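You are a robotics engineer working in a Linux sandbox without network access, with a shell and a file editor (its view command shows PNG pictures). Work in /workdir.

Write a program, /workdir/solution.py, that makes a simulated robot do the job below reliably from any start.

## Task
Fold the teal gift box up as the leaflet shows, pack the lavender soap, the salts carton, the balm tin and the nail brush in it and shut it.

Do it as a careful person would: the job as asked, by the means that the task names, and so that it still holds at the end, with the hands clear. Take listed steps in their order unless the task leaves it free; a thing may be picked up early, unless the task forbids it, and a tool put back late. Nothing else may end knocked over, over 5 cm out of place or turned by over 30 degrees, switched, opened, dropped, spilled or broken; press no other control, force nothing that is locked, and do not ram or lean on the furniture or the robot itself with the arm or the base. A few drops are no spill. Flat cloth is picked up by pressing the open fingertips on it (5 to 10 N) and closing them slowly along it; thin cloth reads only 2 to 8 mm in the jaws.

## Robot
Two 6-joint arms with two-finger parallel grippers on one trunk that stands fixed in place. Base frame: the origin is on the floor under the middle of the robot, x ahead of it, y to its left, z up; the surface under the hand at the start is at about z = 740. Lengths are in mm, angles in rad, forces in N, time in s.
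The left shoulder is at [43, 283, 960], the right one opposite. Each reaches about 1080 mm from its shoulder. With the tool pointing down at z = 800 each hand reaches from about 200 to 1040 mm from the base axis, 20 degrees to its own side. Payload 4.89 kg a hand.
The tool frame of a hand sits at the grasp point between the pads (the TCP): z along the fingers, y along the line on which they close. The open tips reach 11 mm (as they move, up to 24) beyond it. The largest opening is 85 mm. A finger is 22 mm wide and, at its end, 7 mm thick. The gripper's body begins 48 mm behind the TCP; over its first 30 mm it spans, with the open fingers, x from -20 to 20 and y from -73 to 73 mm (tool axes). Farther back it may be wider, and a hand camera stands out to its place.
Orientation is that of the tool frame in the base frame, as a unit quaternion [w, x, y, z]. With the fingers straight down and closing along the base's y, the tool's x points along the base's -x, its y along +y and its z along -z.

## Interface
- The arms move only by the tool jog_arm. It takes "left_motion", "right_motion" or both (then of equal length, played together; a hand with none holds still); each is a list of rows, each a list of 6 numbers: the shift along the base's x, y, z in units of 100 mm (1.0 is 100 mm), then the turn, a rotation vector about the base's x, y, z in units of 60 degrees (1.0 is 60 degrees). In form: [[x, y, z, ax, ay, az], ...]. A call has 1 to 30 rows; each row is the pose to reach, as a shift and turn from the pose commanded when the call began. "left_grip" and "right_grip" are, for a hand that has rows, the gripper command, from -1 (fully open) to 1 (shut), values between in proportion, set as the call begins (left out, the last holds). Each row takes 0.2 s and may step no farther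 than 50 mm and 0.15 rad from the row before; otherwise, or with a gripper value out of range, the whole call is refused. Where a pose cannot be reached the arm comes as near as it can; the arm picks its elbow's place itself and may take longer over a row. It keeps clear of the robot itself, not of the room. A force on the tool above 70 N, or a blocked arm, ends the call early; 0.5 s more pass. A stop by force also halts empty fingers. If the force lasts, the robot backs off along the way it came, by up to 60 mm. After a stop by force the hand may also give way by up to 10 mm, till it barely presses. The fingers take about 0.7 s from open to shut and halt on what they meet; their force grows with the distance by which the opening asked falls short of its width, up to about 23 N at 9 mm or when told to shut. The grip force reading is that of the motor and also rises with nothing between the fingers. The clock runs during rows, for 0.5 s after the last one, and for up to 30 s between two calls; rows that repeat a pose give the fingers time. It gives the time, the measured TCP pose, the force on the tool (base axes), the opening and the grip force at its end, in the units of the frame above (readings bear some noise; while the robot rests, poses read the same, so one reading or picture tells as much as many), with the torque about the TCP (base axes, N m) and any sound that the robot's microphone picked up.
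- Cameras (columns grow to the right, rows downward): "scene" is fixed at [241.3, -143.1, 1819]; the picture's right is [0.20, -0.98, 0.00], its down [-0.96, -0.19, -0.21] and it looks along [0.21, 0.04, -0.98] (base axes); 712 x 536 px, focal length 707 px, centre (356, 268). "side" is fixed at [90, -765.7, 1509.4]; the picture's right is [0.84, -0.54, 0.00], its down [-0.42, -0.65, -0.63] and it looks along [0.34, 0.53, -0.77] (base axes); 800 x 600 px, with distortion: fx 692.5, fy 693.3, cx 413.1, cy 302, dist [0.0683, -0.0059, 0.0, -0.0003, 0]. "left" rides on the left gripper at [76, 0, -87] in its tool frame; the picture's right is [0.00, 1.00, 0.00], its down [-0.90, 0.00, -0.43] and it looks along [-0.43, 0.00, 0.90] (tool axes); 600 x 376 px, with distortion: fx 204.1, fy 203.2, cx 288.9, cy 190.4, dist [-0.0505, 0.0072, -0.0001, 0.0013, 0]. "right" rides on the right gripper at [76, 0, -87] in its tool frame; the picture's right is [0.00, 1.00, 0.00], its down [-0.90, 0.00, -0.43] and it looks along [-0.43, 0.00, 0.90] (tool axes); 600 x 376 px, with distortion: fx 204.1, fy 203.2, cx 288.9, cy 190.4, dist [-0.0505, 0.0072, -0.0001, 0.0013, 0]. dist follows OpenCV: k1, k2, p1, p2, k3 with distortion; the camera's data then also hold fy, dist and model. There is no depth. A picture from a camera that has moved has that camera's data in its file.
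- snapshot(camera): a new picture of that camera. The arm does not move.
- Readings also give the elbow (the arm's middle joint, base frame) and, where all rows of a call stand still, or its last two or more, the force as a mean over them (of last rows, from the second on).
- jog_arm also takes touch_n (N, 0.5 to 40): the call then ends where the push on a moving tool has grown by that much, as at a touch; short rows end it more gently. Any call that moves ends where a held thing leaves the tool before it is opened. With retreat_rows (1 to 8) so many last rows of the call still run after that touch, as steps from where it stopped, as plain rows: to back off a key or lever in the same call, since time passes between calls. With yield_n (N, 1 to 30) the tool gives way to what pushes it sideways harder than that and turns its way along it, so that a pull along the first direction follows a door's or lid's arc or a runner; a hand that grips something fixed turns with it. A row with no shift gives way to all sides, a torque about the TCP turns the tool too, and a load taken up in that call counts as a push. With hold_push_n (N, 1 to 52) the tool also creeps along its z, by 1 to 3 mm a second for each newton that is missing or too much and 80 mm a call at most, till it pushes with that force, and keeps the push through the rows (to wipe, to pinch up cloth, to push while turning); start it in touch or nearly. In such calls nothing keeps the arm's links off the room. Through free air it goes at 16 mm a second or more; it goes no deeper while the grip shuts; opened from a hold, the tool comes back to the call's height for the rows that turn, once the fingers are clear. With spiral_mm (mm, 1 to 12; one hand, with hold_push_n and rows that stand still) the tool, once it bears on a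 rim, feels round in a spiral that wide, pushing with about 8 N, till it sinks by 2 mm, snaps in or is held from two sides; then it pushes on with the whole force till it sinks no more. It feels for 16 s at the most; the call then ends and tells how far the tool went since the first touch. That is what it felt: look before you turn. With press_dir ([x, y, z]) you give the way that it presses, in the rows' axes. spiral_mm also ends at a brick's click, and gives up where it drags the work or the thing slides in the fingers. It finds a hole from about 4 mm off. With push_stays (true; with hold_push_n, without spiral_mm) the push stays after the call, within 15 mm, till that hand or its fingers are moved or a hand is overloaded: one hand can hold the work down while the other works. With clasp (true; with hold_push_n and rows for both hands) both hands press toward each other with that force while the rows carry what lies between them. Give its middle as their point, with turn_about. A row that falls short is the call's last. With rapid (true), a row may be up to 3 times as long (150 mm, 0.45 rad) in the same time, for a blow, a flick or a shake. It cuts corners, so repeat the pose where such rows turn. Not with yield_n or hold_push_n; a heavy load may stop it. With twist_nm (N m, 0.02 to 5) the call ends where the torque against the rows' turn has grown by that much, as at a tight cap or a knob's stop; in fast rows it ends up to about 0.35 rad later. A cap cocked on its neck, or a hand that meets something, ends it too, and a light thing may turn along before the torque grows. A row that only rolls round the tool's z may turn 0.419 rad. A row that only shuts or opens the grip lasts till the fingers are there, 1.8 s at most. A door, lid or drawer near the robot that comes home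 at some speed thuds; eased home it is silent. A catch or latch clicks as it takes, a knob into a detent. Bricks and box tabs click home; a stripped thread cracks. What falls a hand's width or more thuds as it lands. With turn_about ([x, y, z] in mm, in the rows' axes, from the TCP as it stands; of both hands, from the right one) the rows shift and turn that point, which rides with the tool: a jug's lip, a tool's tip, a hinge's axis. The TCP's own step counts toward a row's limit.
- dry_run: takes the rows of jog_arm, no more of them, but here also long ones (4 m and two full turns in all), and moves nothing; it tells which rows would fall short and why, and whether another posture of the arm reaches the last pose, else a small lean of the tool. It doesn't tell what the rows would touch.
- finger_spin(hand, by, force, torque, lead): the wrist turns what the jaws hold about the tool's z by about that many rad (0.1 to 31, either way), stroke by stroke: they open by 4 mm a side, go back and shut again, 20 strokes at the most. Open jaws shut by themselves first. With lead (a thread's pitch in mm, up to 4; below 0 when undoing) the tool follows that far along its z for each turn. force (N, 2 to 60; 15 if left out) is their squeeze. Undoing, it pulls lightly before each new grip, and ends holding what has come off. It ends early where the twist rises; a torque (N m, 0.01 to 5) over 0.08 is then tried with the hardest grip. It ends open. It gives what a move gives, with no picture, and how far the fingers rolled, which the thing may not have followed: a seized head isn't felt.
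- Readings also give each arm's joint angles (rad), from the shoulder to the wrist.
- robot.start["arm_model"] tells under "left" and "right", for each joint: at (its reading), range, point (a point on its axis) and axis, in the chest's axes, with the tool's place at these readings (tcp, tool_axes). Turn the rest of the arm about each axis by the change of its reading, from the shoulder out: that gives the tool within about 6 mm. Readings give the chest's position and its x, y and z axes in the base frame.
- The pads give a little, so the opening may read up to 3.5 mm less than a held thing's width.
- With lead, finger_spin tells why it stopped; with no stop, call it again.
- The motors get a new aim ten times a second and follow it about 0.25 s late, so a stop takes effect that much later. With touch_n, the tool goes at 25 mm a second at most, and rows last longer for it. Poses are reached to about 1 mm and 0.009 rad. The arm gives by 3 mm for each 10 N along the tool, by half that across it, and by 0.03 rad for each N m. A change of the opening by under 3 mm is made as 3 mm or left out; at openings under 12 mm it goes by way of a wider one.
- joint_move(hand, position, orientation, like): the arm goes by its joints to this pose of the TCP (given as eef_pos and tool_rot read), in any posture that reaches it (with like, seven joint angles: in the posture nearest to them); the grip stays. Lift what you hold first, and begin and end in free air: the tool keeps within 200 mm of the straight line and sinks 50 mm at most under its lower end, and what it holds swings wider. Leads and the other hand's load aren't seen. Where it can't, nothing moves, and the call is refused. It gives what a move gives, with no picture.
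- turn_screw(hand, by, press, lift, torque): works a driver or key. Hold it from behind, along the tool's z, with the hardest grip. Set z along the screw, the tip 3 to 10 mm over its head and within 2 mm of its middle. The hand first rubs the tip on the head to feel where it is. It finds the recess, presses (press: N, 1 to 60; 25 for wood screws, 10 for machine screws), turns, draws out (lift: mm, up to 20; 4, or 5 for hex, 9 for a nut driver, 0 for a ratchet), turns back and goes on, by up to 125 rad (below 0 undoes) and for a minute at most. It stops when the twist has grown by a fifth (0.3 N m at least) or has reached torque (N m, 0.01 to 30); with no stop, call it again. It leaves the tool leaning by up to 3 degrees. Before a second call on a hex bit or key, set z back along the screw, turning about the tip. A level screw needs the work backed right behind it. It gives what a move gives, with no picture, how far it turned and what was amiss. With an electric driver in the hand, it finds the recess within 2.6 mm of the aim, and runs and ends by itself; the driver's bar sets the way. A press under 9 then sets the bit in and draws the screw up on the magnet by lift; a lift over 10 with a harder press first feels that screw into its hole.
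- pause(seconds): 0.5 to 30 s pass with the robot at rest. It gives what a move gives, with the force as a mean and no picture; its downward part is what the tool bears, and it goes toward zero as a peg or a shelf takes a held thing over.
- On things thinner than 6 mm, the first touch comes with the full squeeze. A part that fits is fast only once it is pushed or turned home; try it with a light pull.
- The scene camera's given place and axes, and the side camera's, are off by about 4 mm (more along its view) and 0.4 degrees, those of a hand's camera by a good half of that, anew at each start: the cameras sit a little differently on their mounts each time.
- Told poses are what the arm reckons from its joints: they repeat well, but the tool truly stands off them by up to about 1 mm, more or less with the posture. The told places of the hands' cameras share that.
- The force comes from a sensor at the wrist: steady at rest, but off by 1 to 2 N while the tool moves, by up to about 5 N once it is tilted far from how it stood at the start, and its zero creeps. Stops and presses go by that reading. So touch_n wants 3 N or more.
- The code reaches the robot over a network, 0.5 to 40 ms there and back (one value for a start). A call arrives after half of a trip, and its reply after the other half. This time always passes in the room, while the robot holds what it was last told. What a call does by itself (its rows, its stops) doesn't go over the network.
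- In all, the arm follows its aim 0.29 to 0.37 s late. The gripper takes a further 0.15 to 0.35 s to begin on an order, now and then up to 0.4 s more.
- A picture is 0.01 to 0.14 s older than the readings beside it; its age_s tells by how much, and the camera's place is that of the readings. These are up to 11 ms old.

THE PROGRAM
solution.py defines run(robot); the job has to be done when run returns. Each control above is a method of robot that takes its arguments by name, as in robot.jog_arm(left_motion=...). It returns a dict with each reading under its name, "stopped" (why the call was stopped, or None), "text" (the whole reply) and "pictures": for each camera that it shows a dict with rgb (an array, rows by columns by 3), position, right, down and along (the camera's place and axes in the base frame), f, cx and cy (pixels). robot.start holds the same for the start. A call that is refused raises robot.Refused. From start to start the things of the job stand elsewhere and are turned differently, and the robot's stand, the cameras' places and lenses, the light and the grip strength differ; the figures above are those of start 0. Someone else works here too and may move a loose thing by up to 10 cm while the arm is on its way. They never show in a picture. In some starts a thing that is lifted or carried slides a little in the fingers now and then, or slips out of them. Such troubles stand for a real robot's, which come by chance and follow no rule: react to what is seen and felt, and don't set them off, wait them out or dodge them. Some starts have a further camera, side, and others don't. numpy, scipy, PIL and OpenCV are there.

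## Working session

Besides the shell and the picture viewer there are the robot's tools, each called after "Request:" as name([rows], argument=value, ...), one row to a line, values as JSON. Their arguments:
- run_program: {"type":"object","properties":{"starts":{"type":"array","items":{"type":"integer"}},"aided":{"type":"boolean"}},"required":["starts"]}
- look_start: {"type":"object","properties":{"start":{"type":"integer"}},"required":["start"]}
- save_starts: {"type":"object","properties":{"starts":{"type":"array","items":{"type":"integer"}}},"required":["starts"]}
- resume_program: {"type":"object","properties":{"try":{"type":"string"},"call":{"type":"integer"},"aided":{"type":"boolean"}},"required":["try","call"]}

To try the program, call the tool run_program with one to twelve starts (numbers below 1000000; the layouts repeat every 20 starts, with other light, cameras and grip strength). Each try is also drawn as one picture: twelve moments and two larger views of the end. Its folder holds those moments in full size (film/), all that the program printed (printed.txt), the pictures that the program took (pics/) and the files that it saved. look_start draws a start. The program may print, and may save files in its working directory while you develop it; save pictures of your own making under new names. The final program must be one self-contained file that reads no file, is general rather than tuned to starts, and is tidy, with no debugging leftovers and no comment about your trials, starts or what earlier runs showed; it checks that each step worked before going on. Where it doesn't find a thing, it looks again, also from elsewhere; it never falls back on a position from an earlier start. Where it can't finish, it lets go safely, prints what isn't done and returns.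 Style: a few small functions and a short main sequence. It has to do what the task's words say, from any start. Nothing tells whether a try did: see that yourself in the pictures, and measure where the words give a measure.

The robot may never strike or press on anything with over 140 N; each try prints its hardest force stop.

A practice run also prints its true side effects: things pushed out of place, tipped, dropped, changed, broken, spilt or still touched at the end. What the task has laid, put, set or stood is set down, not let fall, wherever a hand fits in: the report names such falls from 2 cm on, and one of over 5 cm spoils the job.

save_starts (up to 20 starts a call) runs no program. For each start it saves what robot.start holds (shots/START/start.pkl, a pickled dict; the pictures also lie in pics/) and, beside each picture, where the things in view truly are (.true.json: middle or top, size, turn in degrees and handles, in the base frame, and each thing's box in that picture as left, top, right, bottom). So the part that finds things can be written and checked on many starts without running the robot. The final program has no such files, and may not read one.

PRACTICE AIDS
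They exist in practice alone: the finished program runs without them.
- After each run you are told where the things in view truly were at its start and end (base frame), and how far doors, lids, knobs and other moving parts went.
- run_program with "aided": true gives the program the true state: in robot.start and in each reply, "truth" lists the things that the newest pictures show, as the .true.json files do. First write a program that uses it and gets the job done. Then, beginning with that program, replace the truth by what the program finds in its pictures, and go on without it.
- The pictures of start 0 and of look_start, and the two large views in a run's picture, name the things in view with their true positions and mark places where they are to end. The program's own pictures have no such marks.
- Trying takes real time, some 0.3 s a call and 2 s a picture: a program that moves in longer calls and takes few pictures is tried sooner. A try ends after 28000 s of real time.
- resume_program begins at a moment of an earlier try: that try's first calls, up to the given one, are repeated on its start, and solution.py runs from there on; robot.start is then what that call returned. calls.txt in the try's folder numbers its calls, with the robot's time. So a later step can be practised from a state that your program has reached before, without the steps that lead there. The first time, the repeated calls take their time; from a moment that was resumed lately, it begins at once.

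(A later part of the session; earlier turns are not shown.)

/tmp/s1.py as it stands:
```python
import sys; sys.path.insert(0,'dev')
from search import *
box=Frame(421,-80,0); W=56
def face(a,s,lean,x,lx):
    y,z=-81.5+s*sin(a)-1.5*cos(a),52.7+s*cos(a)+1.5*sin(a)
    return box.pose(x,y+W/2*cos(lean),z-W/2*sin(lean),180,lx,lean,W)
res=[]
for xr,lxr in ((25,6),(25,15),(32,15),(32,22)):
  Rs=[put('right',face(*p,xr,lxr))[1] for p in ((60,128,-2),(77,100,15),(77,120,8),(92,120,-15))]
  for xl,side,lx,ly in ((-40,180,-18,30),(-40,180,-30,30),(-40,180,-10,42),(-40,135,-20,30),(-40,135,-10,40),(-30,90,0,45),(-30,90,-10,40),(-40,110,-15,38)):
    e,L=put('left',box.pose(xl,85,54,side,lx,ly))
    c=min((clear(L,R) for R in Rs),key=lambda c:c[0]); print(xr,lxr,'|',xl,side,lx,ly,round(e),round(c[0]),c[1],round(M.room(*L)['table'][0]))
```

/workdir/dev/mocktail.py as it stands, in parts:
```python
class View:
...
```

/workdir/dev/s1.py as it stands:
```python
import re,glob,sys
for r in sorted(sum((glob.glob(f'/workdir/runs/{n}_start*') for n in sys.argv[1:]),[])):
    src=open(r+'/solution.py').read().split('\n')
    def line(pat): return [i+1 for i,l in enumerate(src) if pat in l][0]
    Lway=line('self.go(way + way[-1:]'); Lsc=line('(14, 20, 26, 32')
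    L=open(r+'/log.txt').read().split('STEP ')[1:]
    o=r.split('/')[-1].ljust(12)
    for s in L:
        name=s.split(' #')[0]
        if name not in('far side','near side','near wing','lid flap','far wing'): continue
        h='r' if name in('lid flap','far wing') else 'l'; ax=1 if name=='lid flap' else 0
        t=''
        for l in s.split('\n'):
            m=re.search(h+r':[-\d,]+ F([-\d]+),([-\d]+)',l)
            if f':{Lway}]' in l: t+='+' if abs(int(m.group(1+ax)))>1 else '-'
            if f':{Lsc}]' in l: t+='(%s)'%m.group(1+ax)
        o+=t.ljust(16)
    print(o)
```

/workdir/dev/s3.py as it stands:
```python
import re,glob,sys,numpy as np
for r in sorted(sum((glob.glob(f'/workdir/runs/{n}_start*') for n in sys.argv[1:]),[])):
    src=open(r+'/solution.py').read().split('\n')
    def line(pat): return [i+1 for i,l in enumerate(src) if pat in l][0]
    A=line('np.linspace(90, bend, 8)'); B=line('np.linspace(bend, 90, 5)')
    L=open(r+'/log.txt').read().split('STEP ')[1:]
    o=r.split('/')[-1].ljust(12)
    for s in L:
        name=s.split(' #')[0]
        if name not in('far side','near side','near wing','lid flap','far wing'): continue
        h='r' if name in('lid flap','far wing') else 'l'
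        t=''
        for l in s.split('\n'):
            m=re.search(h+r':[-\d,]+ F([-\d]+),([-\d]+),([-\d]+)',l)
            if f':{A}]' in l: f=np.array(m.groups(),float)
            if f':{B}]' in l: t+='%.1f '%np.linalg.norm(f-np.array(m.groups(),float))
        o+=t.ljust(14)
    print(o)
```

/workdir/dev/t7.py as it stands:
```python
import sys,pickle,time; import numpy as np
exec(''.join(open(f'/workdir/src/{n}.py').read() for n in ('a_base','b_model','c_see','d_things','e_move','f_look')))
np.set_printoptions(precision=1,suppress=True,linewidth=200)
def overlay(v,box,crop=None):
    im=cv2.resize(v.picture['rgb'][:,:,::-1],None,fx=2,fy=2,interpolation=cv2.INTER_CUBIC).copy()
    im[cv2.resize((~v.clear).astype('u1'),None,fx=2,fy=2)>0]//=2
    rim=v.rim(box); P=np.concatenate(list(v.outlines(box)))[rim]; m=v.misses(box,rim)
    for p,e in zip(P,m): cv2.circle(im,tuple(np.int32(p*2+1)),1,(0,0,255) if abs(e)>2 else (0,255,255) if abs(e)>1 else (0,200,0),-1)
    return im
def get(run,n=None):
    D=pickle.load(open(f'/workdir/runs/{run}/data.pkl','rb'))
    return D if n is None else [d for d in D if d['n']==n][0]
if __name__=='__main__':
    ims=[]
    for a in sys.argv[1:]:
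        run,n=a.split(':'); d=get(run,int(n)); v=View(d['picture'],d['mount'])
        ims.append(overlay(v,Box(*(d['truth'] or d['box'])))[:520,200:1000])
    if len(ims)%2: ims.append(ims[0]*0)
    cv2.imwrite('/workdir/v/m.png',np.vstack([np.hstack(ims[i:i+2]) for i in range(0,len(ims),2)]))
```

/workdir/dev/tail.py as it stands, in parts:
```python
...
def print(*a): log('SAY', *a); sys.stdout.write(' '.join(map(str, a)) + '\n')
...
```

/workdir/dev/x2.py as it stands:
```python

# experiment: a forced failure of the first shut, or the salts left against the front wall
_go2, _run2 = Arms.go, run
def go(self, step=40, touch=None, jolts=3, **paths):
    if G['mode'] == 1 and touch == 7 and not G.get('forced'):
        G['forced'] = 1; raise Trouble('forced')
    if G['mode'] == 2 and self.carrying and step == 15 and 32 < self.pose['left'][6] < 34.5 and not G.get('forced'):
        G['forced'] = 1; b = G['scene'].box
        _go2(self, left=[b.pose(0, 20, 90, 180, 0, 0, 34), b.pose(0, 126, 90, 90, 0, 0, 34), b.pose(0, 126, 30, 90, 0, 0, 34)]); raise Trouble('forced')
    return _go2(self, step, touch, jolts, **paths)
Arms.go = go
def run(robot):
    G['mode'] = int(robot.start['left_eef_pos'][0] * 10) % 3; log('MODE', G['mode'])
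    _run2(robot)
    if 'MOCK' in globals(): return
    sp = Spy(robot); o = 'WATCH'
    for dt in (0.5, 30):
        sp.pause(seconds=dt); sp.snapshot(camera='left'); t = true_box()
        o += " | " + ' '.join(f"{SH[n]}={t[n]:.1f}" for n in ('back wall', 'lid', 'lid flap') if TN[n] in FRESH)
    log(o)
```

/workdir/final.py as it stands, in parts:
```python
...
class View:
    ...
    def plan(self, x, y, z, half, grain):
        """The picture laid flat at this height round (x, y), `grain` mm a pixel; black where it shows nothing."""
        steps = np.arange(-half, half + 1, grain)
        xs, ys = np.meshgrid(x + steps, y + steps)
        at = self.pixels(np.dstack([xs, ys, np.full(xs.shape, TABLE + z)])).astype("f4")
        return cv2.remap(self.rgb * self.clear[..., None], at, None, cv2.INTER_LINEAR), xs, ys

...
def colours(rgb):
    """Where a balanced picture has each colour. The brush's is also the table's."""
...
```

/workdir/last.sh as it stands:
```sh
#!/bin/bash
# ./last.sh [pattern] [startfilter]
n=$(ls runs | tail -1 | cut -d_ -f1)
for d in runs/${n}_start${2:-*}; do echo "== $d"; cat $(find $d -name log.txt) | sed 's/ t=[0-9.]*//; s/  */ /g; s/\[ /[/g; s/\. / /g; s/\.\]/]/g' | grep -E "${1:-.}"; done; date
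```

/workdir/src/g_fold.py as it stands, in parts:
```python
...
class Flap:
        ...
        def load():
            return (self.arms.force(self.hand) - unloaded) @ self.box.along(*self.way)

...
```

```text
truly, at the end (base frame, mm): teal gift box middle [430.0, -125.0, 741.0], turned 179.0 degrees; lavender soap middle [459.0, -110.0, 753.0], turned 90.0 degrees; teal gift box inside top [430.0, -126.0, 743.0], turned 179.0 degrees; salts carton middle [396.0, -103.0, 753.0], turned 0.0 degrees; balm tin middle [461.0, -169.0, 753.0], turned -67.0 degrees; nail brush middle [397.0, -165.0, 753.0], turned 179.0 degrees; teal gift box lid middle [430.0, -132.0, 791.0], turned to 93.6 degrees (shut 90.0, open 0.0); teal gift box left back ear middle [482.0, -204.0, 767.0], turned to 89.5 degrees (shut 90.0, open 0.0); teal gift box left lid wing middle [506.0, -130.0, 771.0], turned to 92.1 degrees (shut 90.0, open 0.0); teal gift box back wall middle [429.0, -207.0, 767.0], turned to 87.6 degrees (shut 90.0, open 0.0); teal gift box left side middle [512.0, -126.0, 767.0], turned to 89.8 degrees (shut 90.0, open 0.0); teal gift box wall top middle [431.0, -46.0, 793.0], turned to 81.3 degrees (shut 90.0, open 0.0); teal gift box right back ear middle [376.0, -203.0, 767.0], turned to 89.4 degrees (shut 90.0, open 0.0); teal gift box right lid wing middle [354.0, -128.0, 771.0], turned to 91.8 degrees (shut 90.0, open 0.0); teal gift box lid flap middle [431.0, -55.0, 768.0], turned to 86.2 degrees (shut 90.0, open 0.0); teal gift box left front ear middle [483.0, -47.0, 767.0], turned to 89.6 degrees (shut 90.0, open 0.0)
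truly, parts that move: teal gift box left side turns from 90 (shut) to 0 (open) degrees: -0 at the start, -0 to 152.7 on the way, 89.8 at the end; teal gift box left back ear turns from 90 (shut) to 0 (open) degrees: 0 at the start, -51.2 to 153.9 on the way, 89.5 at the end; teal gift box left front ear turns from 90 (shut) to 0 (open) degrees: -0 at the start, -51.3 to 153.4 on the way, 89.6 at the end; teal gift box back wall turns from 90 (shut) to 0 (open) degrees: -0 at the start, -1.3 to 87.6 on the way, 87.6 at the end; teal gift box left lid wing turns from 90 (shut) to 0 (open) degrees: 0 at the start, 0 to 157.7 on the way, 92.1 at the end; teal gift box front wall turns from 90 (shut) to 0 (open) degrees: -0 at the start, -0 to 90.5 on the way, 89.5 at the end; teal gift box wall top turns from 90 (shut) to 0 (open) degrees: -0 at the start, -0 to 98.2 on the way, 81.3 at the end; teal gift box lid turns from 90 (shut) to 0 (open) degrees: 0 at the start, -0.5 to 93.6 on the way, 93.6 at the end
The front wall is not done yet: the picture does not show it in place.
The box is folded, packed and shut.

start 55: the program ran to its end; ended at 838 s after 418 calls; force stops 1, the hardest at 70 N; side effects: none; picture: runs/023_start55/film.png
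truly, at the start (base frame, mm): teal gift box middle [346.0, -56.0, 741.0], turned -173.0 degrees; lavender soap middle [496.0, 111.0, 750.0], turned 88.0 degrees; teal gift box inside top [346.0, -58.0, 743.0], turned -173.0 degrees; salts carton middle [417.0, 284.0, 750.0], turned -128.0 degrees; balm tin middle [306.0, 247.0, 749.0], turned 39.0 degrees; nail brush middle [475.0, 206.0, 750.0], turned 168.0 degrees; teal gift box left back ear middle [465.0, -149.0, 741.0], turned to 0.0 degrees (shut 90.0, open 0.0); teal gift box left side middle [452.0, -43.0, 741.0], turned to -0.0 degrees (shut 90.0, open 0.0); gift box leaflet middle [657.0, 124.0, 873.0], turned -89.0 degrees; boat leaflet middle [651.0, -340.0, 873.0], turned 90.0 degrees; teal gift box left lid wing middle [467.0, -255.0, 741.0], turned to 0.0 degrees (shut 90.0, open 0.0); teal gift box left front ear middle [439.0, 64.0, 741.0], turned to -0.0 degrees (shut 90.0, open 0.0); teal gift box back wall middle [358.0, -162.0, 741.0], turned to -0.0 degrees (shut 90.0, open 0.0); teal gift box lid middle [371.0, -264.0, 741.0], turned to 0.0 degrees (shut 90.0, open 0.0); teal gift box front wall middle [333.0, 51.0, 741.0], turned to -0.0 degrees (shut 90.0, open 0.0); teal gift box wall top middle [330.0, 79.0, 741.0], turned to -0.0 degrees (shut 90.0, open 0.0)
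truly, at the end (base frame, mm): teal gift box middle [373.0, -132.0, 741.0], turned 179.0 degrees; lavender soap middle [402.0, -115.0, 753.0], turned 89.0 degrees; teal gift box inside top [373.0, -134.0, 743.0], turned 179.0 degrees; salts carton middle [339.0, -108.0, 753.0], turned 179.0 degrees; balm tin middle [378.0, 96.0, 761.0], turned 28.0 degrees; nail brush middle [475.0, 206.0, 750.0], turned 168.0 degrees; teal gift box lid flap middle [369.0, -366.0, 884.0], turned to 80.7 degrees (shut 90.0, open 0.0); teal gift box left lid wing middle [446.0, -307.0, 837.0], turned to 93.5 degrees (shut 90.0, open 0.0); teal gift box lid middle [370.0, -315.0, 819.0], turned to -0.3 degrees (shut 90.0, open 0.0); teal gift box left back ear middle [425.0, -212.0, 767.0], turned to 89.6 degrees (shut 90.0, open 0.0); teal gift box right lid wing middle [295.0, -305.0, 837.0], turned to 94.0 degrees (shut 90.0, open 0.0); teal gift box left side middle [455.0, -134.0, 767.0], turned to 90.0 degrees (shut 90.0, open 0.0); teal gift box wall top middle [374.0, -54.0, 793.0], turned to 82.9 degrees (shut 90.0, open 0.0); teal gift box back wall middle [371.0, -234.0, 757.0], turned to 37.8 degrees (shut 90.0, open 0.0); teal gift box right back ear middle [318.0, -210.0, 768.0], turned to 89.6 degrees (shut 90.0, open 0.0); teal gift box left front ear middle [426.0, -55.0, 767.0], turned to 89.6 degrees (shut 90.0, open 0.0)
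truly, parts that move: teal gift box left back ear turns from 90 (shut) to 0 (open) degrees: 0 at the start, -60.2 to 154 on the way, 89.6 at the end; teal gift box left side turns from 90 (shut) to 0 (open) degrees: -0 at the start, -0 to 155.3 on the way, 90 at the end; teal gift box left lid wing turns from 90 (shut) to 0 (open) degrees: 0 at the start, 0 to 159.7 on the way, 93.5 at the end; teal gift box left front ear turns from 90 (shut) to 0 (open) degrees: -0 at the start, -60.3 to 154 on the way, 89.6 at the end; teal gift box back wall turns from 90 (shut) to 0 (open) degrees: -0 at the start, -1.2 to 37.8 on the way, 37.8 at the end; teal gift box lid turns from 90 (shut) to 0 (open) degrees: 0 at the start, -0.5 to 1.6 on the way, -0.3 at the end; teal gift box front wall turns from 90 (shut) to 0 (open) degrees: -0 at the start, -0 to 90.5 on the way, 89.5 at the end; teal gift box wall top turns from 90 (shut) to 0 (open) degrees: -0 at the start, -0.1 to 98 on the way, 82.9 at the end
The balm tin is not done yet: stopped in row 15 (left hand): the held thing left the tool; the commanded pose is now the measured one.
The balm tin is not done yet: the balm tin was not seen.
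The balm tin is not done yet: the balm tin was not seen.
The balm tin is not done yet: the balm tin was not seen.
The balm tin is not done yet: the balm tin was not seen.
The balm tin is not done yet: the balm tin was not seen.
Stopped: the balm tin did not work out. Not done: balm tin, nail brush, lid.

start 10: the program ran to its end; ended at 801 s after 338 calls; force stops 0; side effects: none; picture: runs/023_start10/film.png
truly, at the start (base frame, mm): teal gift box middle [382.0, -195.0, 741.0], turned 165.0 degrees; lavender soap middle [353.0, 91.0, 750.0], turned 167.0 degrees; teal gift box inside top [381.0, -197.0, 743.0], turned 165.0 degrees; salts carton middle [252.0, 95.0, 750.0], turned -26.0 degrees; balm tin middle [469.0, 108.0, 749.0], turned 48.0 degrees; nail brush middle [320.0, 213.0, 750.0], turned -22.0 degrees; boat leaflet middle [651.0, -440.0, 873.0], turned 90.0 degrees; teal gift box left back ear middle [458.0, -325.0, 741.0], turned to 0.0 degrees (shut 90.0, open 0.0); teal gift box left side middle [485.0, -222.0, 741.0], turned to -0.0 degrees (shut 90.0, open 0.0); gift box leaflet middle [648.0, 68.0, 873.0], turned -90.0 degrees; teal gift box left lid wing middle [421.0, -425.0, 741.0], turned to 0.0 degrees (shut 90.0, open 0.0); teal gift box back wall middle [354.0, -299.0, 741.0], turned to -0.0 degrees (shut 90.0, open 0.0); teal gift box left front ear middle [513.0, -118.0, 741.0], turned to -0.0 degrees (shut 90.0, open 0.0); teal gift box lid middle [328.0, -397.0, 741.0], turned to 0.0 degrees (shut 90.0, open 0.0); teal gift box front wall middle [409.0, -91.0, 741.0], turned to -0.0 degrees (shut 90.0, open 0.0); teal gift box wall top middle [416.0, -63.0, 741.0], turned to -0.0 degrees (shut 90.0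, open 0.0)
truly, at the end (base frame, mm): teal gift box middle [375.0, -131.0, 741.0], turned 179.0 degrees; lavender soap middle [404.0, -113.0, 753.0], turned 90.0 degrees; teal gift box inside top [375.0, -133.0, 743.0], turned 179.0 degrees; salts carton middle [340.0, -108.0, 753.0], turned -1.0 degrees; balm tin middle [404.0, -176.0, 753.0], turned -43.0 degrees; nail brush middle [342.0, -169.0, 753.0], turned -1.0 degrees; teal gift box lid middle [375.0, -138.0, 792.0], turned to 92.5 degrees (shut 90.0, open 0.0); teal gift box left lid wing middle [451.0, -136.0, 773.0], turned to 93.4 degrees (shut 90.0, open 0.0); teal gift box left back ear middle [427.0, -211.0, 767.0], turned to 89.5 degrees (shut 90.0, open 0.0); teal gift box back wall middle [374.0, -214.0, 767.0], turned to 87.5 degrees (shut 90.0, open 0.0); teal gift box left side middle [456.0, -133.0, 767.0], turned to 89.9 degrees (shut 90.0, open 0.0); teal gift box wall top middle [376.0, -53.0, 793.0], turned to 81.6 degrees (shut 90.0, open 0.0); teal gift box right back ear middle [320.0, -209.0, 767.0], turned to 89.4 degrees (shut 90.0, open 0.0); teal gift box right lid wing middle [299.0, -134.0, 773.0], turned to 92.7 degrees (shut 90.0, open 0.0); teal gift box lid flap middle [376.0, -61.0, 771.0], turned to 87.2 degrees (shut 90.0, open 0.0); teal gift box inner wall middle [376.0, -57.0, 768.0], turned to 97.5 degrees (shut 90.0, open 0.0)
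truly, parts that move: teal gift box left back ear turns from 90 (shut) to 0 (open) degrees: 0 at the start, -59 to 153.8 on the way, 89.5 at the end; teal gift box left side turns from 90 (shut) to 0 (open) degrees: -0 at the start, -0 to 155 on the way, 89.9 at the end; teal gift box left lid wing turns from 90 (shut) to 0 (open) degrees: 0 at the start, 0 to 159.7 on the way, 93.4 at the end; teal gift box back wall turns from 90 (shut) to 0 (open) degrees: -0 at the start, -1.2 to 87.5 on the way, 87.5 at the end; teal gift box left front ear turns from 90 (shut) to 0 (open) degrees: -0 at the start, -59 to 153.5 on the way, 89.6 at the end; teal gift box lid turns from 90 (shut) to 0 (open) degrees: 0 at the start, -0.3 to 92.6 on the way, 92.5 at the end; teal gift box front wall turns from 90 (shut) to 0 (open) degrees: -0 at the start, -0 to 90.5 on the way, 89.5 at the end; teal gift box wall top turns from 90 (shut) to 0 (open) degrees: -0 at the start, -0.1 to 98.2 on the way, 81.6 at the end
The box is folded, packed and shut.

start 61: the program ran to its end; ended at 841 s after 353 calls; force stops 0; side effects: none; picture: runs/023_start61/film.png
truly, at the start (base frame, mm): teal gift box middle [392.0, -102.0, 741.0], turned 175.0 degrees; lavender soap middle [420.0, 197.0, 750.0], turned -19.0 degrees; teal gift box inside top [392.0, -104.0, 743.0], turned 175.0 degrees; salts carton middle [447.0, 331.0, 750.0], turned 118.0 degrees; balm tin middle [329.0, 225.0, 749.0], turned -59.0 degrees; nail brush middle [370.0, 320.0, 750.0], turned 85.0 degrees; gift box leaflet middle [637.0, 158.0, 873.0], turned -86.0 degrees; teal gift box left front ear middle [509.0, -4.0, 741.0], turned to -0.0 degrees (shut 90.0, open 0.0); teal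 gift box left side middle [499.0, -111.0, 741.0], turned to -0.0 degrees (shut 90.0, open 0.0); teal gift box front wall middle [402.0, 5.0, 741.0], turned to -0.0 degrees (shut 90.0, open 0.0); teal gift box wall top middle [405.0, 34.0, 741.0], turned to -0.0 degrees (shut 90.0, open 0.0); teal gift box left back ear middle [489.0, -218.0, 741.0], turned to 0.0 degrees (shut 90.0, open 0.0); teal gift box inner wall middle [407.0, 62.0, 741.0], turned to -0.0 degrees (shut 90.0, open 0.0); boat leaflet middle [651.0, -340.0, 873.0], turned 90.0 degrees; teal gift box back wall middle [383.0, -209.0, 741.0], turned to -0.0 degrees (shut 90.0, open 0.0); teal gift box right front ear middle [296.0, 15.0, 741.0], turned to -0.0 degrees (shut 90.0, open 0.0)
truly, at the end (base frame, mm): teal gift box middle [329.0, -438.0, 741.0], turned -100.0 degrees; lavender soap middle [298.0, -404.0, 753.0], turned -10.0 degrees; teal gift box inside top [331.0, -438.0, 743.0], turned -100.0 degrees; salts carton middle [271.0, -463.0, 753.0], turned -100.0 degrees; balm tin middle [357.0, -415.0, 752.0], turned -67.0 degrees; nail brush middle [307.0, -469.0, 753.0], turned -100.0 degrees; teal gift box left side middle [344.0, -358.0, 767.0], turned to 90.1 degrees (shut 90.0, open 0.0); teal gift box left front ear middle [261.0, -373.0, 767.0], turned to 89.6 degrees (shut 90.0, open 0.0); teal gift box wall top middle [252.0, -424.0, 793.0], turned to 82.7 degrees (shut 90.0, open 0.0); teal gift box left lid wing middle [463.0, -385.0, 859.0], turned to 92.8 degrees (shut 90.0, open 0.0); teal gift box inner wall middle [256.0, -425.0, 768.0], turned to 96.4 degrees (shut 90.0, open 0.0); teal gift box front wall middle [249.0, -424.0, 767.0], turned to 89.5 degrees (shut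 90.0, open 0.0); teal gift box left back ear middle [416.0, -400.0, 767.0], turned to 89.3 degrees (shut 90.0, open 0.0); teal gift box lid flap middle [469.0, -463.0, 933.0], turned to 79.6 degrees (shut 90.0, open 0.0); teal gift box lid middle [467.0, -463.0, 850.0], turned to 31.0 degrees (shut 90.0, open 0.0); teal gift box back wall middle [428.0, -456.0, 759.0], turned to 43.0 degrees (shut 90.0, open 0.0)
truly, parts that move: teal gift box left front ear turns from 90 (shut) to 0 (open) degrees: -0 at the start, -65.6 to 153.5 on the way, 89.6 at the end; teal gift box left side turns from 90 (shut) to 0 (open) degrees: -0 at the start, -0 to 157 on the way, 90.1 at the end; teal gift box front wall turns from 90 (shut) to 0 (open) degrees: -0 at the start, -0 to 90.5 on the way, 89.5 at the end; teal gift box wall top turns from 90 (shut) to 0 (open) degrees: -0 at the start, -0.1 to 98.3 on the way, 82.7 at the end; teal gift box left back ear turns from 90 (shut) to 0 (open) degrees: 0 at the start, -65.5 to 153.7 on the way, 89.3 at the end; teal gift box inner wall turns from 90 (shut) to 0 (open) degrees: -0 at the start, -0.9 to 108.6 on the way, 96.4 at the end; teal gift box back wall turns from 90 (shut) to 0 (open) degrees: -0 at the start, -1.2 to 48.9 on the way, 43 at the end; teal gift box right front ear turns from 90 (shut) to 0 (open) degrees: -0 at the start, -68.1 to 153.6 on the way, 89.7 at the end
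The lid is not done yet: forced.
Stopped: out of reach. Not done: lid.

start 62: the program ran to its end; ended at 817 s after 348 calls; force stops 0; side effects: none; picture: runs/023_start62/film.png
truly, at the start (base frame, mm): teal gift box middle [494.0, -26.0, 741.0], turned -167.0 degrees; lavender soap middle [628.0, 192.0, 750.0], turned 106.0 degrees; teal gift box inside top [494.0, -28.0, 743.0], turned -167.0 degrees; salts carton middle [543.0, 213.0, 750.0], turned -132.0 degrees; balm tin middle [437.0, 223.0, 749.0], turned 134.0 degrees; nail brush middle [520.0, 365.0, 750.0], turned -27.0 degrees; teal gift box left side middle [598.0, -2.0, 741.0], turned to -0.0 degrees (shut 90.0, open 0.0); teal gift box left back ear middle [622.0, -106.0, 741.0], turned to 0.0 degrees (shut 90.0, open 0.0); teal gift box back wall middle [518.0, -131.0, 741.0], turned to -0.0 degrees (shut 90.0, open 0.0); teal gift box left front ear middle [574.0, 103.0, 741.0], turned to -0.0 degrees (shut 90.0, open 0.0); teal gift box front wall middle [469.0, 78.0, 741.0], turned to -0.0 degrees (shut 90.0, open 0.0); gift box leaflet middle [807.0, 170.0, 873.0], turned -93.0 degrees; teal gift box right side middle [390.0, -51.0, 741.0], turned to -0.0 degrees (shut 90.0, open 0.0); teal gift box wall top middle [463.0, 106.0, 741.0], turned to -0.0 degrees (shut 90.0, open 0.0); teal gift box right back ear middle [414.0, -155.0, 741.0], turned to 0.0 degrees (shut 90.0, open 0.0); teal gift box left lid wing middle [637.0, -211.0, 741.0], turned to 0.0 degrees (shut 90.0, open 0.0)
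truly, at the end (base frame, mm): teal gift box middle [521.0, -122.0, 741.0], turned -180.0 degrees; lavender soap middle [550.0, -105.0, 753.0], turned 90.0 degrees; teal gift box inside top [521.0, -123.0, 743.0], turned -180.0 degrees; salts carton middle [486.0, -99.0, 753.0], turned -179.0 degrees; balm tin middle [552.0, -165.0, 753.0], turned 45.0 degrees; nail brush middle [488.0, -160.0, 753.0], turned 0.0 degrees; teal gift box lid middle [521.0, -129.0, 791.0], turned to 93.2 degrees (shut 90.0, open 0.0); teal gift box left back ear middle [574.0, -200.0, 767.0], turned to 89.4 degrees (shut 90.0, open 0.0); teal gift box left lid wing middle [597.0, -125.0, 772.0], turned to 91.3 degrees (shut 90.0, open 0.0); teal gift box back wall middle [521.0, -204.0, 767.0], turned to 87.6 degrees (shut 90.0, open 0.0); teal gift box left side middle [603.0, -121.0, 767.0], turned to 89.6 degrees (shut 90.0, open 0.0); teal gift box wall top middle [520.0, -43.0, 793.0], turned to 81.8 degrees (shut 90.0, open 0.0); teal gift box right back ear middle [468.0, -200.0, 767.0], turned to 89.4 degrees (shut 90.0, open 0.0); teal gift box right lid wing middle [444.0, -126.0, 772.0], turned to 91.3 degrees (shut 90.0, open 0.0); teal gift box lid flap middle [520.0, -51.0, 769.0], turned to 86.6 degrees (shut 90.0, open 0.0); teal gift box inner wall middle [520.0, -47.0, 768.0], turned to 97.3 degrees (shut 90.0, open 0.0)
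truly, parts that move: teal gift box left side turns from 90 (shut) to 0 (open) degrees: -0 at the start, -0 to 151.7 on the way, 89.6 at the end; teal gift box left back ear turns from 90 (shut) to 0 (open) degrees: 0 at the start, -47.4 to 154.2 on the way, 89.4 at the end; teal gift box back wall turns from 90 (shut) to 0 (open) degrees: -0 at the start, -1.3 to 87.6 on the way, 87.6 at the end; teal gift box left front ear turns from 90 (shut) to 0 (open) degrees: -0 at the start, -47.4 to 153.4 on the way, 89.6 at the end; teal gift box front wall turns from 90 (shut) to 0 (open) degrees: -0 at the start, -0 to 90.5 on the way, 89.5 at the end; teal gift box right side turns from 90 (shut) to 0 (open) degrees: -0 at the start, -0 to 157.4 on the way, 89.6 at the end; teal gift box wall top turns from 90 (shut) to 0 (open) degrees: -0 at the start, -0 to 98.2 on the way, 81.8 at the end; teal gift box right back ear turns from 90 (shut) to 0 (open) degrees: 0 at the start, -67.1 to 153.9 on the way, 89.4 at the end
The lid is not done yet: forced.
The box is folded, packed and shut.

start 67: the program ran to its end; ended at 812 s after 350 calls; force stops 0; side effects: none; picture: runs/023_start67/film.png
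truly, at the start (base frame, mm): teal gift box middle [413.0, -136.0, 741.0], turned 160.0 degrees; lavender soap middle [539.0, 167.0, 750.0], turned -66.0 degrees; teal gift box inside top [413.0, -137.0, 743.0], turned 160.0 degrees; salts carton middle [402.0, 297.0, 750.0], turned 46.0 degrees; balm tin middle [336.0, 150.0, 749.0], turned 70.0 degrees; nail brush middle [322.0, 352.0, 750.0], turned 101.0 degrees; teal gift box left front ear middle [550.0, -71.0, 741.0], turned to -0.0 degrees (shut 90.0, open 0.0); gift box leaflet middle [705.0, 125.0, 873.0], turned -92.0 degrees; teal gift box left side middle [514.0, -172.0, 741.0], turned to -0.0 degrees (shut 90.0, open 0.0); teal gift box wall top middle [459.0, -8.0, 741.0], turned to -0.0 degrees (shut 90.0, open 0.0); teal gift box front wall middle [449.0, -35.0, 741.0], turned to -0.0 degrees (shut 90.0, open 0.0); teal gift box inner wall middle [469.0, 19.0, 741.0], turned to -0.0 degrees (shut 90.0, open 0.0); boat leaflet middle [701.0, -340.0, 873.0], turned 90.0 degrees; teal gift box left back ear middle [478.0, -272.0, 741.0], turned to 0.0 degrees (shut 90.0, open 0.0); teal gift box right front ear middle [349.0, 2.0, 741.0], turned to -0.0 degrees (shut 90.0, open 0.0); teal gift box back wall middle [377.0, -237.0, 741.0], turned to -0.0 degrees (shut 90.0, open 0.0)
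truly, at the end (base frame, mm): teal gift box middle [425.0, -127.0, 741.0], turned 179.0 degrees; lavender soap middle [456.0, -109.0, 753.0], turned -91.0 degrees; teal gift box inside top [425.0, -128.0, 743.0], turned 179.0 degrees; salts carton middle [391.0, -104.0, 753.0], turned -1.0 degrees; nail brush middle [393.0, -165.0, 753.0], turned 179.0 degrees; teal gift box lid middle [425.0, -134.0, 793.0], turned to 92.3 degrees (shut 90.0, open 0.0); teal gift box left lid wing middle [501.0, -132.0, 773.0], turned to 92.8 degrees (shut 90.0, open 0.0); teal gift box left back ear middle [477.0, -206.0, 767.0], turned to 89.5 degrees (shut 90.0, open 0.0); teal gift box back wall middle [424.0, -209.0, 767.0], turned to 87.5 degrees (shut 90.0, open 0.0); teal gift box left side middle [507.0, -128.0, 767.0], turned to 89.8 degrees (shut 90.0, open 0.0); teal gift box wall top middle [427.0, -48.0, 793.0], turned to 81.8 degrees (shut 90.0, open 0.0); teal gift box right back ear middle [371.0, -204.0, 767.0], turned to 89.4 degrees (shut 90.0, open 0.0); teal gift box right lid wing middle [349.0, -129.0, 773.0], turned to 93.0 degrees (shut 90.0, open 0.0); teal gift box lid flap middle [427.0, -56.0, 772.0], turned to 87.4 degrees (shut 90.0, open 0.0); teal gift box left front ear middle [479.0, -49.0, 767.0], turned to 89.6 degrees (shut 90.0, open 0.0); teal gift box inner wall middle [427.0, -52.0, 768.0], turned to 97.3 degrees (shut 90.0, open 0.0)
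truly, parts that move: teal gift box left front ear turns from 90 (shut) to 0 (open) degrees: -0 at the start, -57.5 to 154.5 on the way, 89.6 at the end; teal gift box left side turns from 90 (shut) to 0 (open) degrees: -0 at the start, -0 to 154.5 on the way, 89.8 at the end; teal gift box wall top turns from 90 (shut) to 0 (open) degrees: -0 at the start, -0.1 to 98.2 on the way, 81.8 at the end; teal gift box front wall turns from 90 (shut) to 0 (open) degrees: -0 at the start, -0 to 90.5 on the way, 89.5 at the end; teal gift box inner wall turns from 90 (shut) to 0 (open) degrees: -0 at the start, -1.1 to 109.5 on the way, 97.3 at the end; teal gift box left back ear turns from 90 (shut) to 0 (open) degrees: 0 at the start, -57.5 to 153.8 on the way, 89.5 at the end; teal gift box right front ear turns from 90 (shut) to 0 (open) degrees: -0 at the start, -63.7 to 153.7 on the way, 89.6 at the end; teal gift box back wall turns from 90 (shut) to 0 (open) degrees: -0 at the start, -2.7 to 87.5 on the way, 87.5 at the end
The front wall is not done yet: the picture does not show it in place.
The box is folded, packed and shut.

start 69: the program ran to its end; ended at 889 s after 389 calls; force stops 0; side effects: none; picture: runs/023_start69/film.png
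truly, at the start (base frame, mm): teal gift box middle [461.0, 11.0, 741.0], turned -175.0 degrees; lavender soap middle [291.0, 201.0, 750.0], turned 81.0 degrees; teal gift box inside top [461.0, 9.0, 743.0], turned -175.0 degrees; salts carton middle [377.0, 381.0, 750.0], turned -48.0 degrees; balm tin middle [563.0, 310.0, 749.0], turned -73.0 degrees; nail brush middle [406.0, 285.0, 750.0], turned -100.0 degrees; teal gift box left side middle [568.0, 20.0, 741.0], turned to -0.0 degrees (shut 90.0, open 0.0); gift box leaflet middle [705.0, 212.0, 873.0], turned -91.0 degrees; teal gift box left front ear middle [559.0, 128.0, 741.0], turned to -0.0 degrees (shut 90.0, open 0.0); teal gift box front wall middle [452.0, 118.0, 741.0], turned to -0.0 degrees (shut 90.0, open 0.0); teal gift box left back ear middle [577.0, -86.0, 741.0], turned to 0.0 degrees (shut 90.0, open 0.0); teal gift box wall top middle [449.0, 147.0, 741.0], turned to -0.0 degrees (shut 90.0, open 0.0); teal gift box inner wall middle [447.0, 175.0, 741.0], turned to -0.0 degrees (shut 90.0, open 0.0); teal gift box back wall middle [471.0, -96.0, 741.0], turned to -0.0 degrees (shut 90.0, open 0.0); teal gift box right side middle [355.0, 2.0, 741.0], turned to -0.0 degrees (shut 90.0, open 0.0); teal gift box right front ear middle [345.0, 109.0, 741.0], turned to -0.0 degrees (shut 90.0, open 0.0)
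truly, at the end (base frame, mm): teal gift box middle [426.0, -126.0, 741.0], turned 179.0 degrees; lavender soap middle [456.0, -111.0, 753.0], turned 89.0 degrees; teal gift box inside top [426.0, -128.0, 743.0], turned 179.0 degrees; salts carton middle [392.0, -104.0, 753.0], turned -2.0 degrees; balm tin middle [456.0, -170.0, 753.0], turned -166.0 degrees; nail brush middle [393.0, -165.0, 753.0], turned -1.0 degrees; teal gift box lid middle [425.0, -133.0, 792.0], turned to 92.5 degrees (shut 90.0, open 0.0); teal gift box left lid wing middle [502.0, -131.0, 773.0], turned to 92.8 degrees (shut 90.0, open 0.0); teal gift box left back ear middle [477.0, -205.0, 767.0], turned to 89.5 degrees (shut 90.0, open 0.0); teal gift box back wall middle [424.0, -209.0, 767.0], turned to 87.5 degrees (shut 90.0, open 0.0); teal gift box left side middle [507.0, -128.0, 767.0], turned to 89.9 degrees (shut 90.0, open 0.0); teal gift box wall top middle [427.0, -48.0, 793.0], turned to 82.5 degrees (shut 90.0, open 0.0); teal gift box right back ear middle [371.0, -204.0, 767.0], turned to 89.4 degrees (shut 90.0, open 0.0); teal gift box right lid wing middle [349.0, -129.0, 773.0], turned to 92.6 degrees (shut 90.0, open 0.0); teal gift box lid flap middle [427.0, -56.0, 771.0], turned to 87.2 degrees (shut 90.0, open 0.0); teal gift box left front ear middle [479.0, -49.0, 767.0], turned to 89.6 degrees (shut 90.0, open 0.0)
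truly, parts that move: teal gift box left side turns from 90 (shut) to 0 (open) degrees: -0 at the start, -0 to 154.7 on the way, 89.9 at the end; teal gift box left front ear turns from 90 (shut) to 0 (open) degrees: -0 at the start, -58.3 to 153.9 on the way, 89.6 at the end; teal gift box front wall turns from 90 (shut) to 0 (open) degrees: -0 at the start, -0 to 90.5 on the way, 89.5 at the end; teal gift box left back ear turns from 90 (shut) to 0 (open) degrees: 0 at the start, -58.2 to 153.8 on the way, 89.5 at the end; teal gift box wall top turns from 90 (shut) to 0 (open) degrees: -0 at the start, -0.1 to 98.2 on the way, 82.5 at the end; teal gift box inner wall turns from 90 (shut) to 0 (open) degrees: -0 at the start, -1.3 to 108.6 on the way, 96.7 at the end; teal gift box back wall turns from 90 (shut) to 0 (open) degrees: -0 at the start, -1.2 to 87.5 on the way, 87.5 at the end; teal gift box right side turns from 90 (shut) to 0 (open) degrees: -0 at the start, -0 to 157.6 on the way, 89.5 at the end
The salts carton is not done yet: forced.
The salts carton is not done yet: it lay too close to the box.
The balm tin is not done yet: the fingers shut to 35 mm.
The box is folded, packed and shut.
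```

```bash
cd /workdir
cp -r src /tmp/src_023; python3 dev/s1.py 023; python3 dev/s3.py 023; for s in 61 62; do ./last.sh . $s | awk '/STEP lid flap/{p=0} /STEP lid #/{p=1} p' | sed -n '6,24p' | cut -c1-150; done; ./last.sh 'INBOX balm' 67 | tail -2; grep -h WATCH runs/023*/log.txt
```

```text
023_start10 +(4)            +(-4)           +(-4)           +(-4)           +(4)            
023_start13 +(3)            +(-4)           +(-4)           +(-3)           +(5)            
023_start14 +(3)            +(-4)           +(-4)           +(-1)           +(4)            
023_start16 +(3)            +(-4)           +(-4)           +(-4)           +(4)            
023_start3  +(5)            +(-3)           +(-3)           +(-3)           +(4)            
023_start5  -+(4)           -+(-3)          +(-3)           +(-2)           +(4)            
023_start55 +(4)            +(-3)           +(-4)           +(-2)           +(4)            
023_start6  +(4)            +(-4)           +(-4)           +(-2)           +(4)            
023_start61 +(3)            +(-4)           +(-4)           +(-3)           +(4)            
023_start62 +(4)            +(-3)           +(-3)           +(-2)           +(3)            
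023_start67 +(4)            +(-3)           +(-4)           +(-2)           +(4)            
023_start69 +(4)            +(-3)           +(-3)           +(-3)           +(3)            
023_start10 21.0          25.4          4.1           4.2           3.7           
023_start13 21.8          26.3          4.4           3.6           5.2           
023_start14 21.6          26.1          4.1           3.0           4.2           
023_start16 20.3          25.2          5.1           3.5           4.1           
023_start3  19.4          25.2          3.7           2.2           3.7           
023_start5  20.3          24.9          3.7           3.2           4.5           
023_start55 21.6          25.3          4.4           3.0           4.1           
023_start6  22.0          24.2          4.0           3.2           4.2           
023_start61 20.8          25.4          3.0           4.1           4.1           
023_start62 19.7          23.8          4.1           4.1           5.1           
023_start67 21.3          24.6          4.4           2.2           5.1           
023_start69 20.7          25.6          4.5           3.2           3.2           
 [shut:820] #328 l:F-1,2,17 r:22,-210,119 F0,0,1 w84
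 [shut:821] #329 l:F0,1,17 r:22,-54,200 F1,-1,0 w62 lid=6
 [shut:822] #330 l:F-1,1,16 r:22,20,111 F1,1,3 w63 lid=54 flap=113
 [tuck:813] #331 l:F-1,2,17 r:22,25,103 F0,1,2 w63 lid=58
 [tuck:815] #332 l:F-1,1,17 r:22,33,79 F1,0,3 w63 lid=72
 [let_go:412] #333 l:F0,2,17 r:22,32,110 F-1,0,0 w62 lid=60 flap=95
 [let_go:412] #334 l:-43,80,110 F1,1,-1
LOOK #337 share 0.06 far 45
LOOK #337 share 0.24 far 200
LOOK #339 share 0.03 far 45
LOOK #339 share 0.37 far 200
LOOK #341 share 0.10 far 45
LOOK #341 share 0.30 far 200
LOOK #343 share 0.00 far 45
LOOK #343 share 0.71 far 200 at 103,-490,-13 err -4.3,-64.2,-102.8 bw=89/49 lid=96/28 flap=77/113
SAY The lid is not done yet: forced.
 !#344 ['left hand out of reach, approached as far as the arm can: row 13 (row 13: the arm would meet the other arm; short by 18.0 mm and 0', 'right h
 [press:512] #344 l:-34,158,156 F0,0,0 r:36,-212,240 F0,0,0 w62 box(3,54,93) lid=31 flap=80
 [let_go:412] #345 l:-34,158,156 F0,1,0 box(3,54,93)
 [shut:820] #317 l:F2,1,12 r:22,-209,120 F0,0,0 w84
 [shut:821] #318 l:F3,1,12 r:22,-53,200 F0,-1,0 w63 lid=6
 [shut:822] #319 l:F2,1,13 r:22,21,111 F1,1,2 w63 lid=55 flap=110
 [tuck:813] #320 l:F2,1,12 r:22,24,103 F1,0,1 w63 lid=58
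 [tuck:815] #321 l:F2,1,12 r:22,33,78 F1,0,2 w63 lid=72
 [let_go:412] #322 l:F3,1,12 r:22,32,110 F2,0,0 w63 lid=59 flap=94
 [let_go:412] #323 l:-43,81,110 F1,0,-3
LOOK #326 share 0.72 far 45 at 161,-121,-0 err -0.8,-0.3,-0.4 bw=28/43 lid=47/32
SAY The lid is not done yet: forced.
 [press:512] #327 l:-43,81,134 F1,0,-2 r:25,-260,240 F0,0,0 w62 lid=32 flap=80
 [press:513] #328 l:-43,81,63 F2,1,-2
 [press:515] #329 l:-43,81,57 F1,2,6
 [press:520] #330 l:-43,81,57 F0,2,12
 [shut:820] #331 l:F0,2,12 r:22,-124,181 F0,0,0 w84
 [shut:821] #332 l:F1,2,11 r:22,15,183 F0,0,0 w62 lid=48
 [shut:822] #333 l:F0,2,11 r:22,21,110 F1,1,1 w62 lid=64 flap=101
 [tuck:813] #334 l:F0,2,11 r:22,24,103 F1,0,1 w62 lid=67
 [tuck:815] #335 l:F0,2,12 r:22,32,78 F2,1,2 w62 lid=77 flap=105
 [tuck:816] #336 l:F0,2,11 r:22,34,68 F2,1,2 w62 lid=81 flap=107
INBOX balm tin [33.7 -43 90 ] err [2.2 1.5 -70 ] ('true', array([31.5, -44.5]), 13.0, 0)
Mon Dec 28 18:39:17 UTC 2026
WATCH | bw=87.5 lid=92.5 flap=87.2 | bw=87.5 lid=92.5 flap=87.2
WATCH | bw=87.5 lid=92.5 flap=87.2 | bw=87.5 lid=92.5 flap=87.2
WATCH | bw=87.5 lid=92.7 flap=87.0 | bw=87.5 lid=92.7 flap=87.0
WATCH | bw=87.6 lid=93.6 flap=86.2 | bw=87.6 lid=93.6 flap=86.2
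WATCH | bw=87.5 lid=92.1 flap=87.6 | bw=87.5 lid=92.1 flap=87.6
WATCH | bw=87.6 lid=93.4 flap=86.4 | bw=87.6 lid=93.4 flap=86.4
WATCH | bw=37.8 lid=-0.3 flap=80.7 | bw=37.8 lid=-0.3 flap=80.7
WATCH | bw=87.5 lid=92.4 flap=87.3 | bw=87.5 lid=92.4 flap=87.3
WATCH | lid=31.0 flap=79.6 | lid=31.0 flap=79.6
WATCH | bw=87.6 lid=93.2 flap=86.6 | bw=87.6 lid=93.2 flap=86.6
WATCH | bw=87.5 lid=92.3 flap=87.4 | bw=87.5 lid=92.3 flap=87.4
WATCH | bw=87.5 lid=92.5 flap=87.2 | bw=87.5 lid=92.5 flap=87.2
```

```bash
cd /workdir; ./last.sh . 55 | awk '/STEP balm/{p=1} p' | head -14 | cut -c1-170; ./last.sh . 6 | awk '/STEP salts/{p=1} /STEP balm/{p=0} p' | cut -c1-150 | tail -18;  ./last.sh 'limit' 55 | cut -c1-150; grep -B3 -A3 'limit at' runs/023_start55/log.txt | cut -c1-150
```

```text
STEP balm tin #294
INBOX balm tin None err None ('true', array([-72.8, 377.1]), 9.0, 0)
FIND balm tin [-71.9 376.1 90 ] err [1 -1 51] ('true', array([-72.8, 377.1]), 9.0, 0)
 [pack:769] #299 l:-72,377,45 F1,-1,1 w61
 [pack:770] #300 l:-72,377,7 F1,0,1 w61
 [pack:772] #301 l:-71,376,8 F1,-1,1 w41
 !#302 ['stopped in row 15 (left hand): the held thing left the tool; the commanded pose is now the measured one']
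 [pack:776] #302 l:28,178,39 F-1,0,2 w34
 [let_go:412] #303 l:F-1,-1,1 r:52,-319,225 F0,0,-1
 [let_go:412] #304 l:27,178,110 F-1,0,1 w34
LOOK #307 share 0.96 far 45 at 163,-131,-1 err -0.3,1.1,0.3 top=61/83
SAY The balm tin is not done yet: stopped in row 15 (left hand): the held thing left the tool; the commanded pose is now the measured one.
INBOX balm tin None err None ('true', array([2.4, 227 ]), 21.0, 86)
 [let_go:412] #324 r:51,-319,225 F0,0,-1
 [pack:772] #275 l:18,476,7 F0,0,0 w39
 !#276 ['stopped in row 19 (left hand): the held thing left the tool; the commanded pose is now the measured one']
 [pack:776] #276 l:-33,129,78 F0,0,0 w33
 [let_go:412] #277 l:-34,129,110 F0,0,0 w33
 [let_go:412] #278 r:52,-318,225 F-1,0,0
LOOK #281 share 0.91 far 45 at 163,-130,-1 err -0.1,0.6,-0.2 top=101/82
SAY The salts carton is not done yet: stopped in row 19 (left hand): the held thing left the tool; the commanded pose is now the measured one.
INBOX salts carton None err None ('true', array([-31.4, 161.7]), 10.0, 0)
FIND salts carton [-30.3 162.2 178.6] err [1.1 0.4 -0.4] ('true', array([-31.4, 161.7]), 10.0, 0)
 [pack:769] #294 l:-31,163,45 F0,0,0 w60
 [pack:770] #295 l:-30,162,7 F0,0,1 w60
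 [pack:772] #296 l:-30,162,8 F0,0,0 w39
 [pack:778] #297 l:-33,22,79 F0,0,0 w39
 [pack:780] #298 l:-33,22,49 F0,0,0 w39
 [pack:781] #299 l:-33,22,11 F0,0,2 w39
 [pack:783] #300 l:-33,22,110 F0,0,0 w46
LOOK #303 share 0.93 far 45 at 163,-130,-1 err 0.5,0.7,-0.3 top=101/82
INBOX salts carton [-34 21.7 0 ] err [1 0.2 1 ] ('true', array([-35 , 21.5]), 13.0, 0)
== runs/023_start55
 !#160 ['stopped in row 1 (right hand): the force on the tool passed its limit at 70 N (the readings are from after the stop); the commande']
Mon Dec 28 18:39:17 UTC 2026
  [lock_front:691] #157 l:0,69,30 F0,-1,5 w58 r:F-2,0,28 top=98 iw=26
  [lock_front:691] #158 l:-1,77,18 F0,-2,4 w57 r:F-2,0,27 iw=43
  [lock_front:692] #159 l:-0,77,13 F1,-3,2 w43 r:F-2,0,27 iw=56
   !#160 ['stopped in row 1 (right hand): the force on the tool passed its limit at 70 N (the readings are from after the stop); the commande']
  [lock_front:694] #161 l:F0,1,3 r:1,-38,5 F1,-2,27 box(-0,2,-0) fw=89 top=86 iw=78
  [lock_front:694] #162 l:0,76,12 F-2,-4,6 w20 r:F2,-1,27 box(-0,2,-0) top=83 iw=83
  [lock_front:694] #162 l:0,76,12 F-2,-4,6 w20 r:F2,-1,27 box(-0,2,-0)
```

```bash
cd /workdir; ls runs/023_start55/pics | grep png | tail -52 | head -14 | tr '\n' ' '; export OMP_NUM_THREADS=1; python3 - <<'E'
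exec(open('/workdir/dev/t7.py').read().split('if __name__')[0])
import json,glob
r='023_start55'; D=get(r); m=D[-1]['mount']; T=D[-1]['things']['balm tin']; print(T)
fs=sorted(glob.glob(f'/workdir/runs/{r}/pics/*_left.json'))[-11:-2]
ims=[]
for f in fs:
    p={k:(np.array(v) if isinstance(v,list) else v) for k,v in json.load(open(f)).items()}
    p['rgb']=cv2.imread(f[:-4]+'png')[...,::-1]; v=View(p,m)
    rgb,xs,ys=v.plan(*T['centre'][:2],20,45,0.5); c=colours(rgb)
    ims.append(np.vstack([np.clip(rgb[...,::-1],0,255).astype('u1'),np.dstack([c['silver']*255,c['balm tin']*255,c['balm tin']*255]).astype('u1')])); print(f[-13:],v.eye-T['centre'])
cv2.imwrite('v/m.png',np.hstack(ims))
E
```

```text
330_left.png 341_left.png 343_left.png 345_left.png 355_left.png 357_left.png 359_left.png 361_left.png 363_left.png 365_left.png 367_left.png 369_left.png 371_left.png 376_left.png {'name': 'balm tin', 'centre': [378.0, 96.0, 761.0], 'size': [41.0, 41.0, 19.0], 'yaw': 28.0, 'tilt': 86, 'foot_top_z': [734.0, 787.0]}
444_left.json [-65.7  34.4 350.4]
446_left.json [ 44.   35.4 350.2]
448_left.json [-65.9 204.8 349.7]
450_left.json [ 45.  204.9 350.1]
452_left.json [-65.8 -95.3 350.5]
454_left.json [ 44.4 -94.7 350.3]
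456_left.json [-65.6 334.9 350. ]
458_left.json [ 44.8 335.  349.7]
463_left.json [ -37.3 -276.6  314.9]
```

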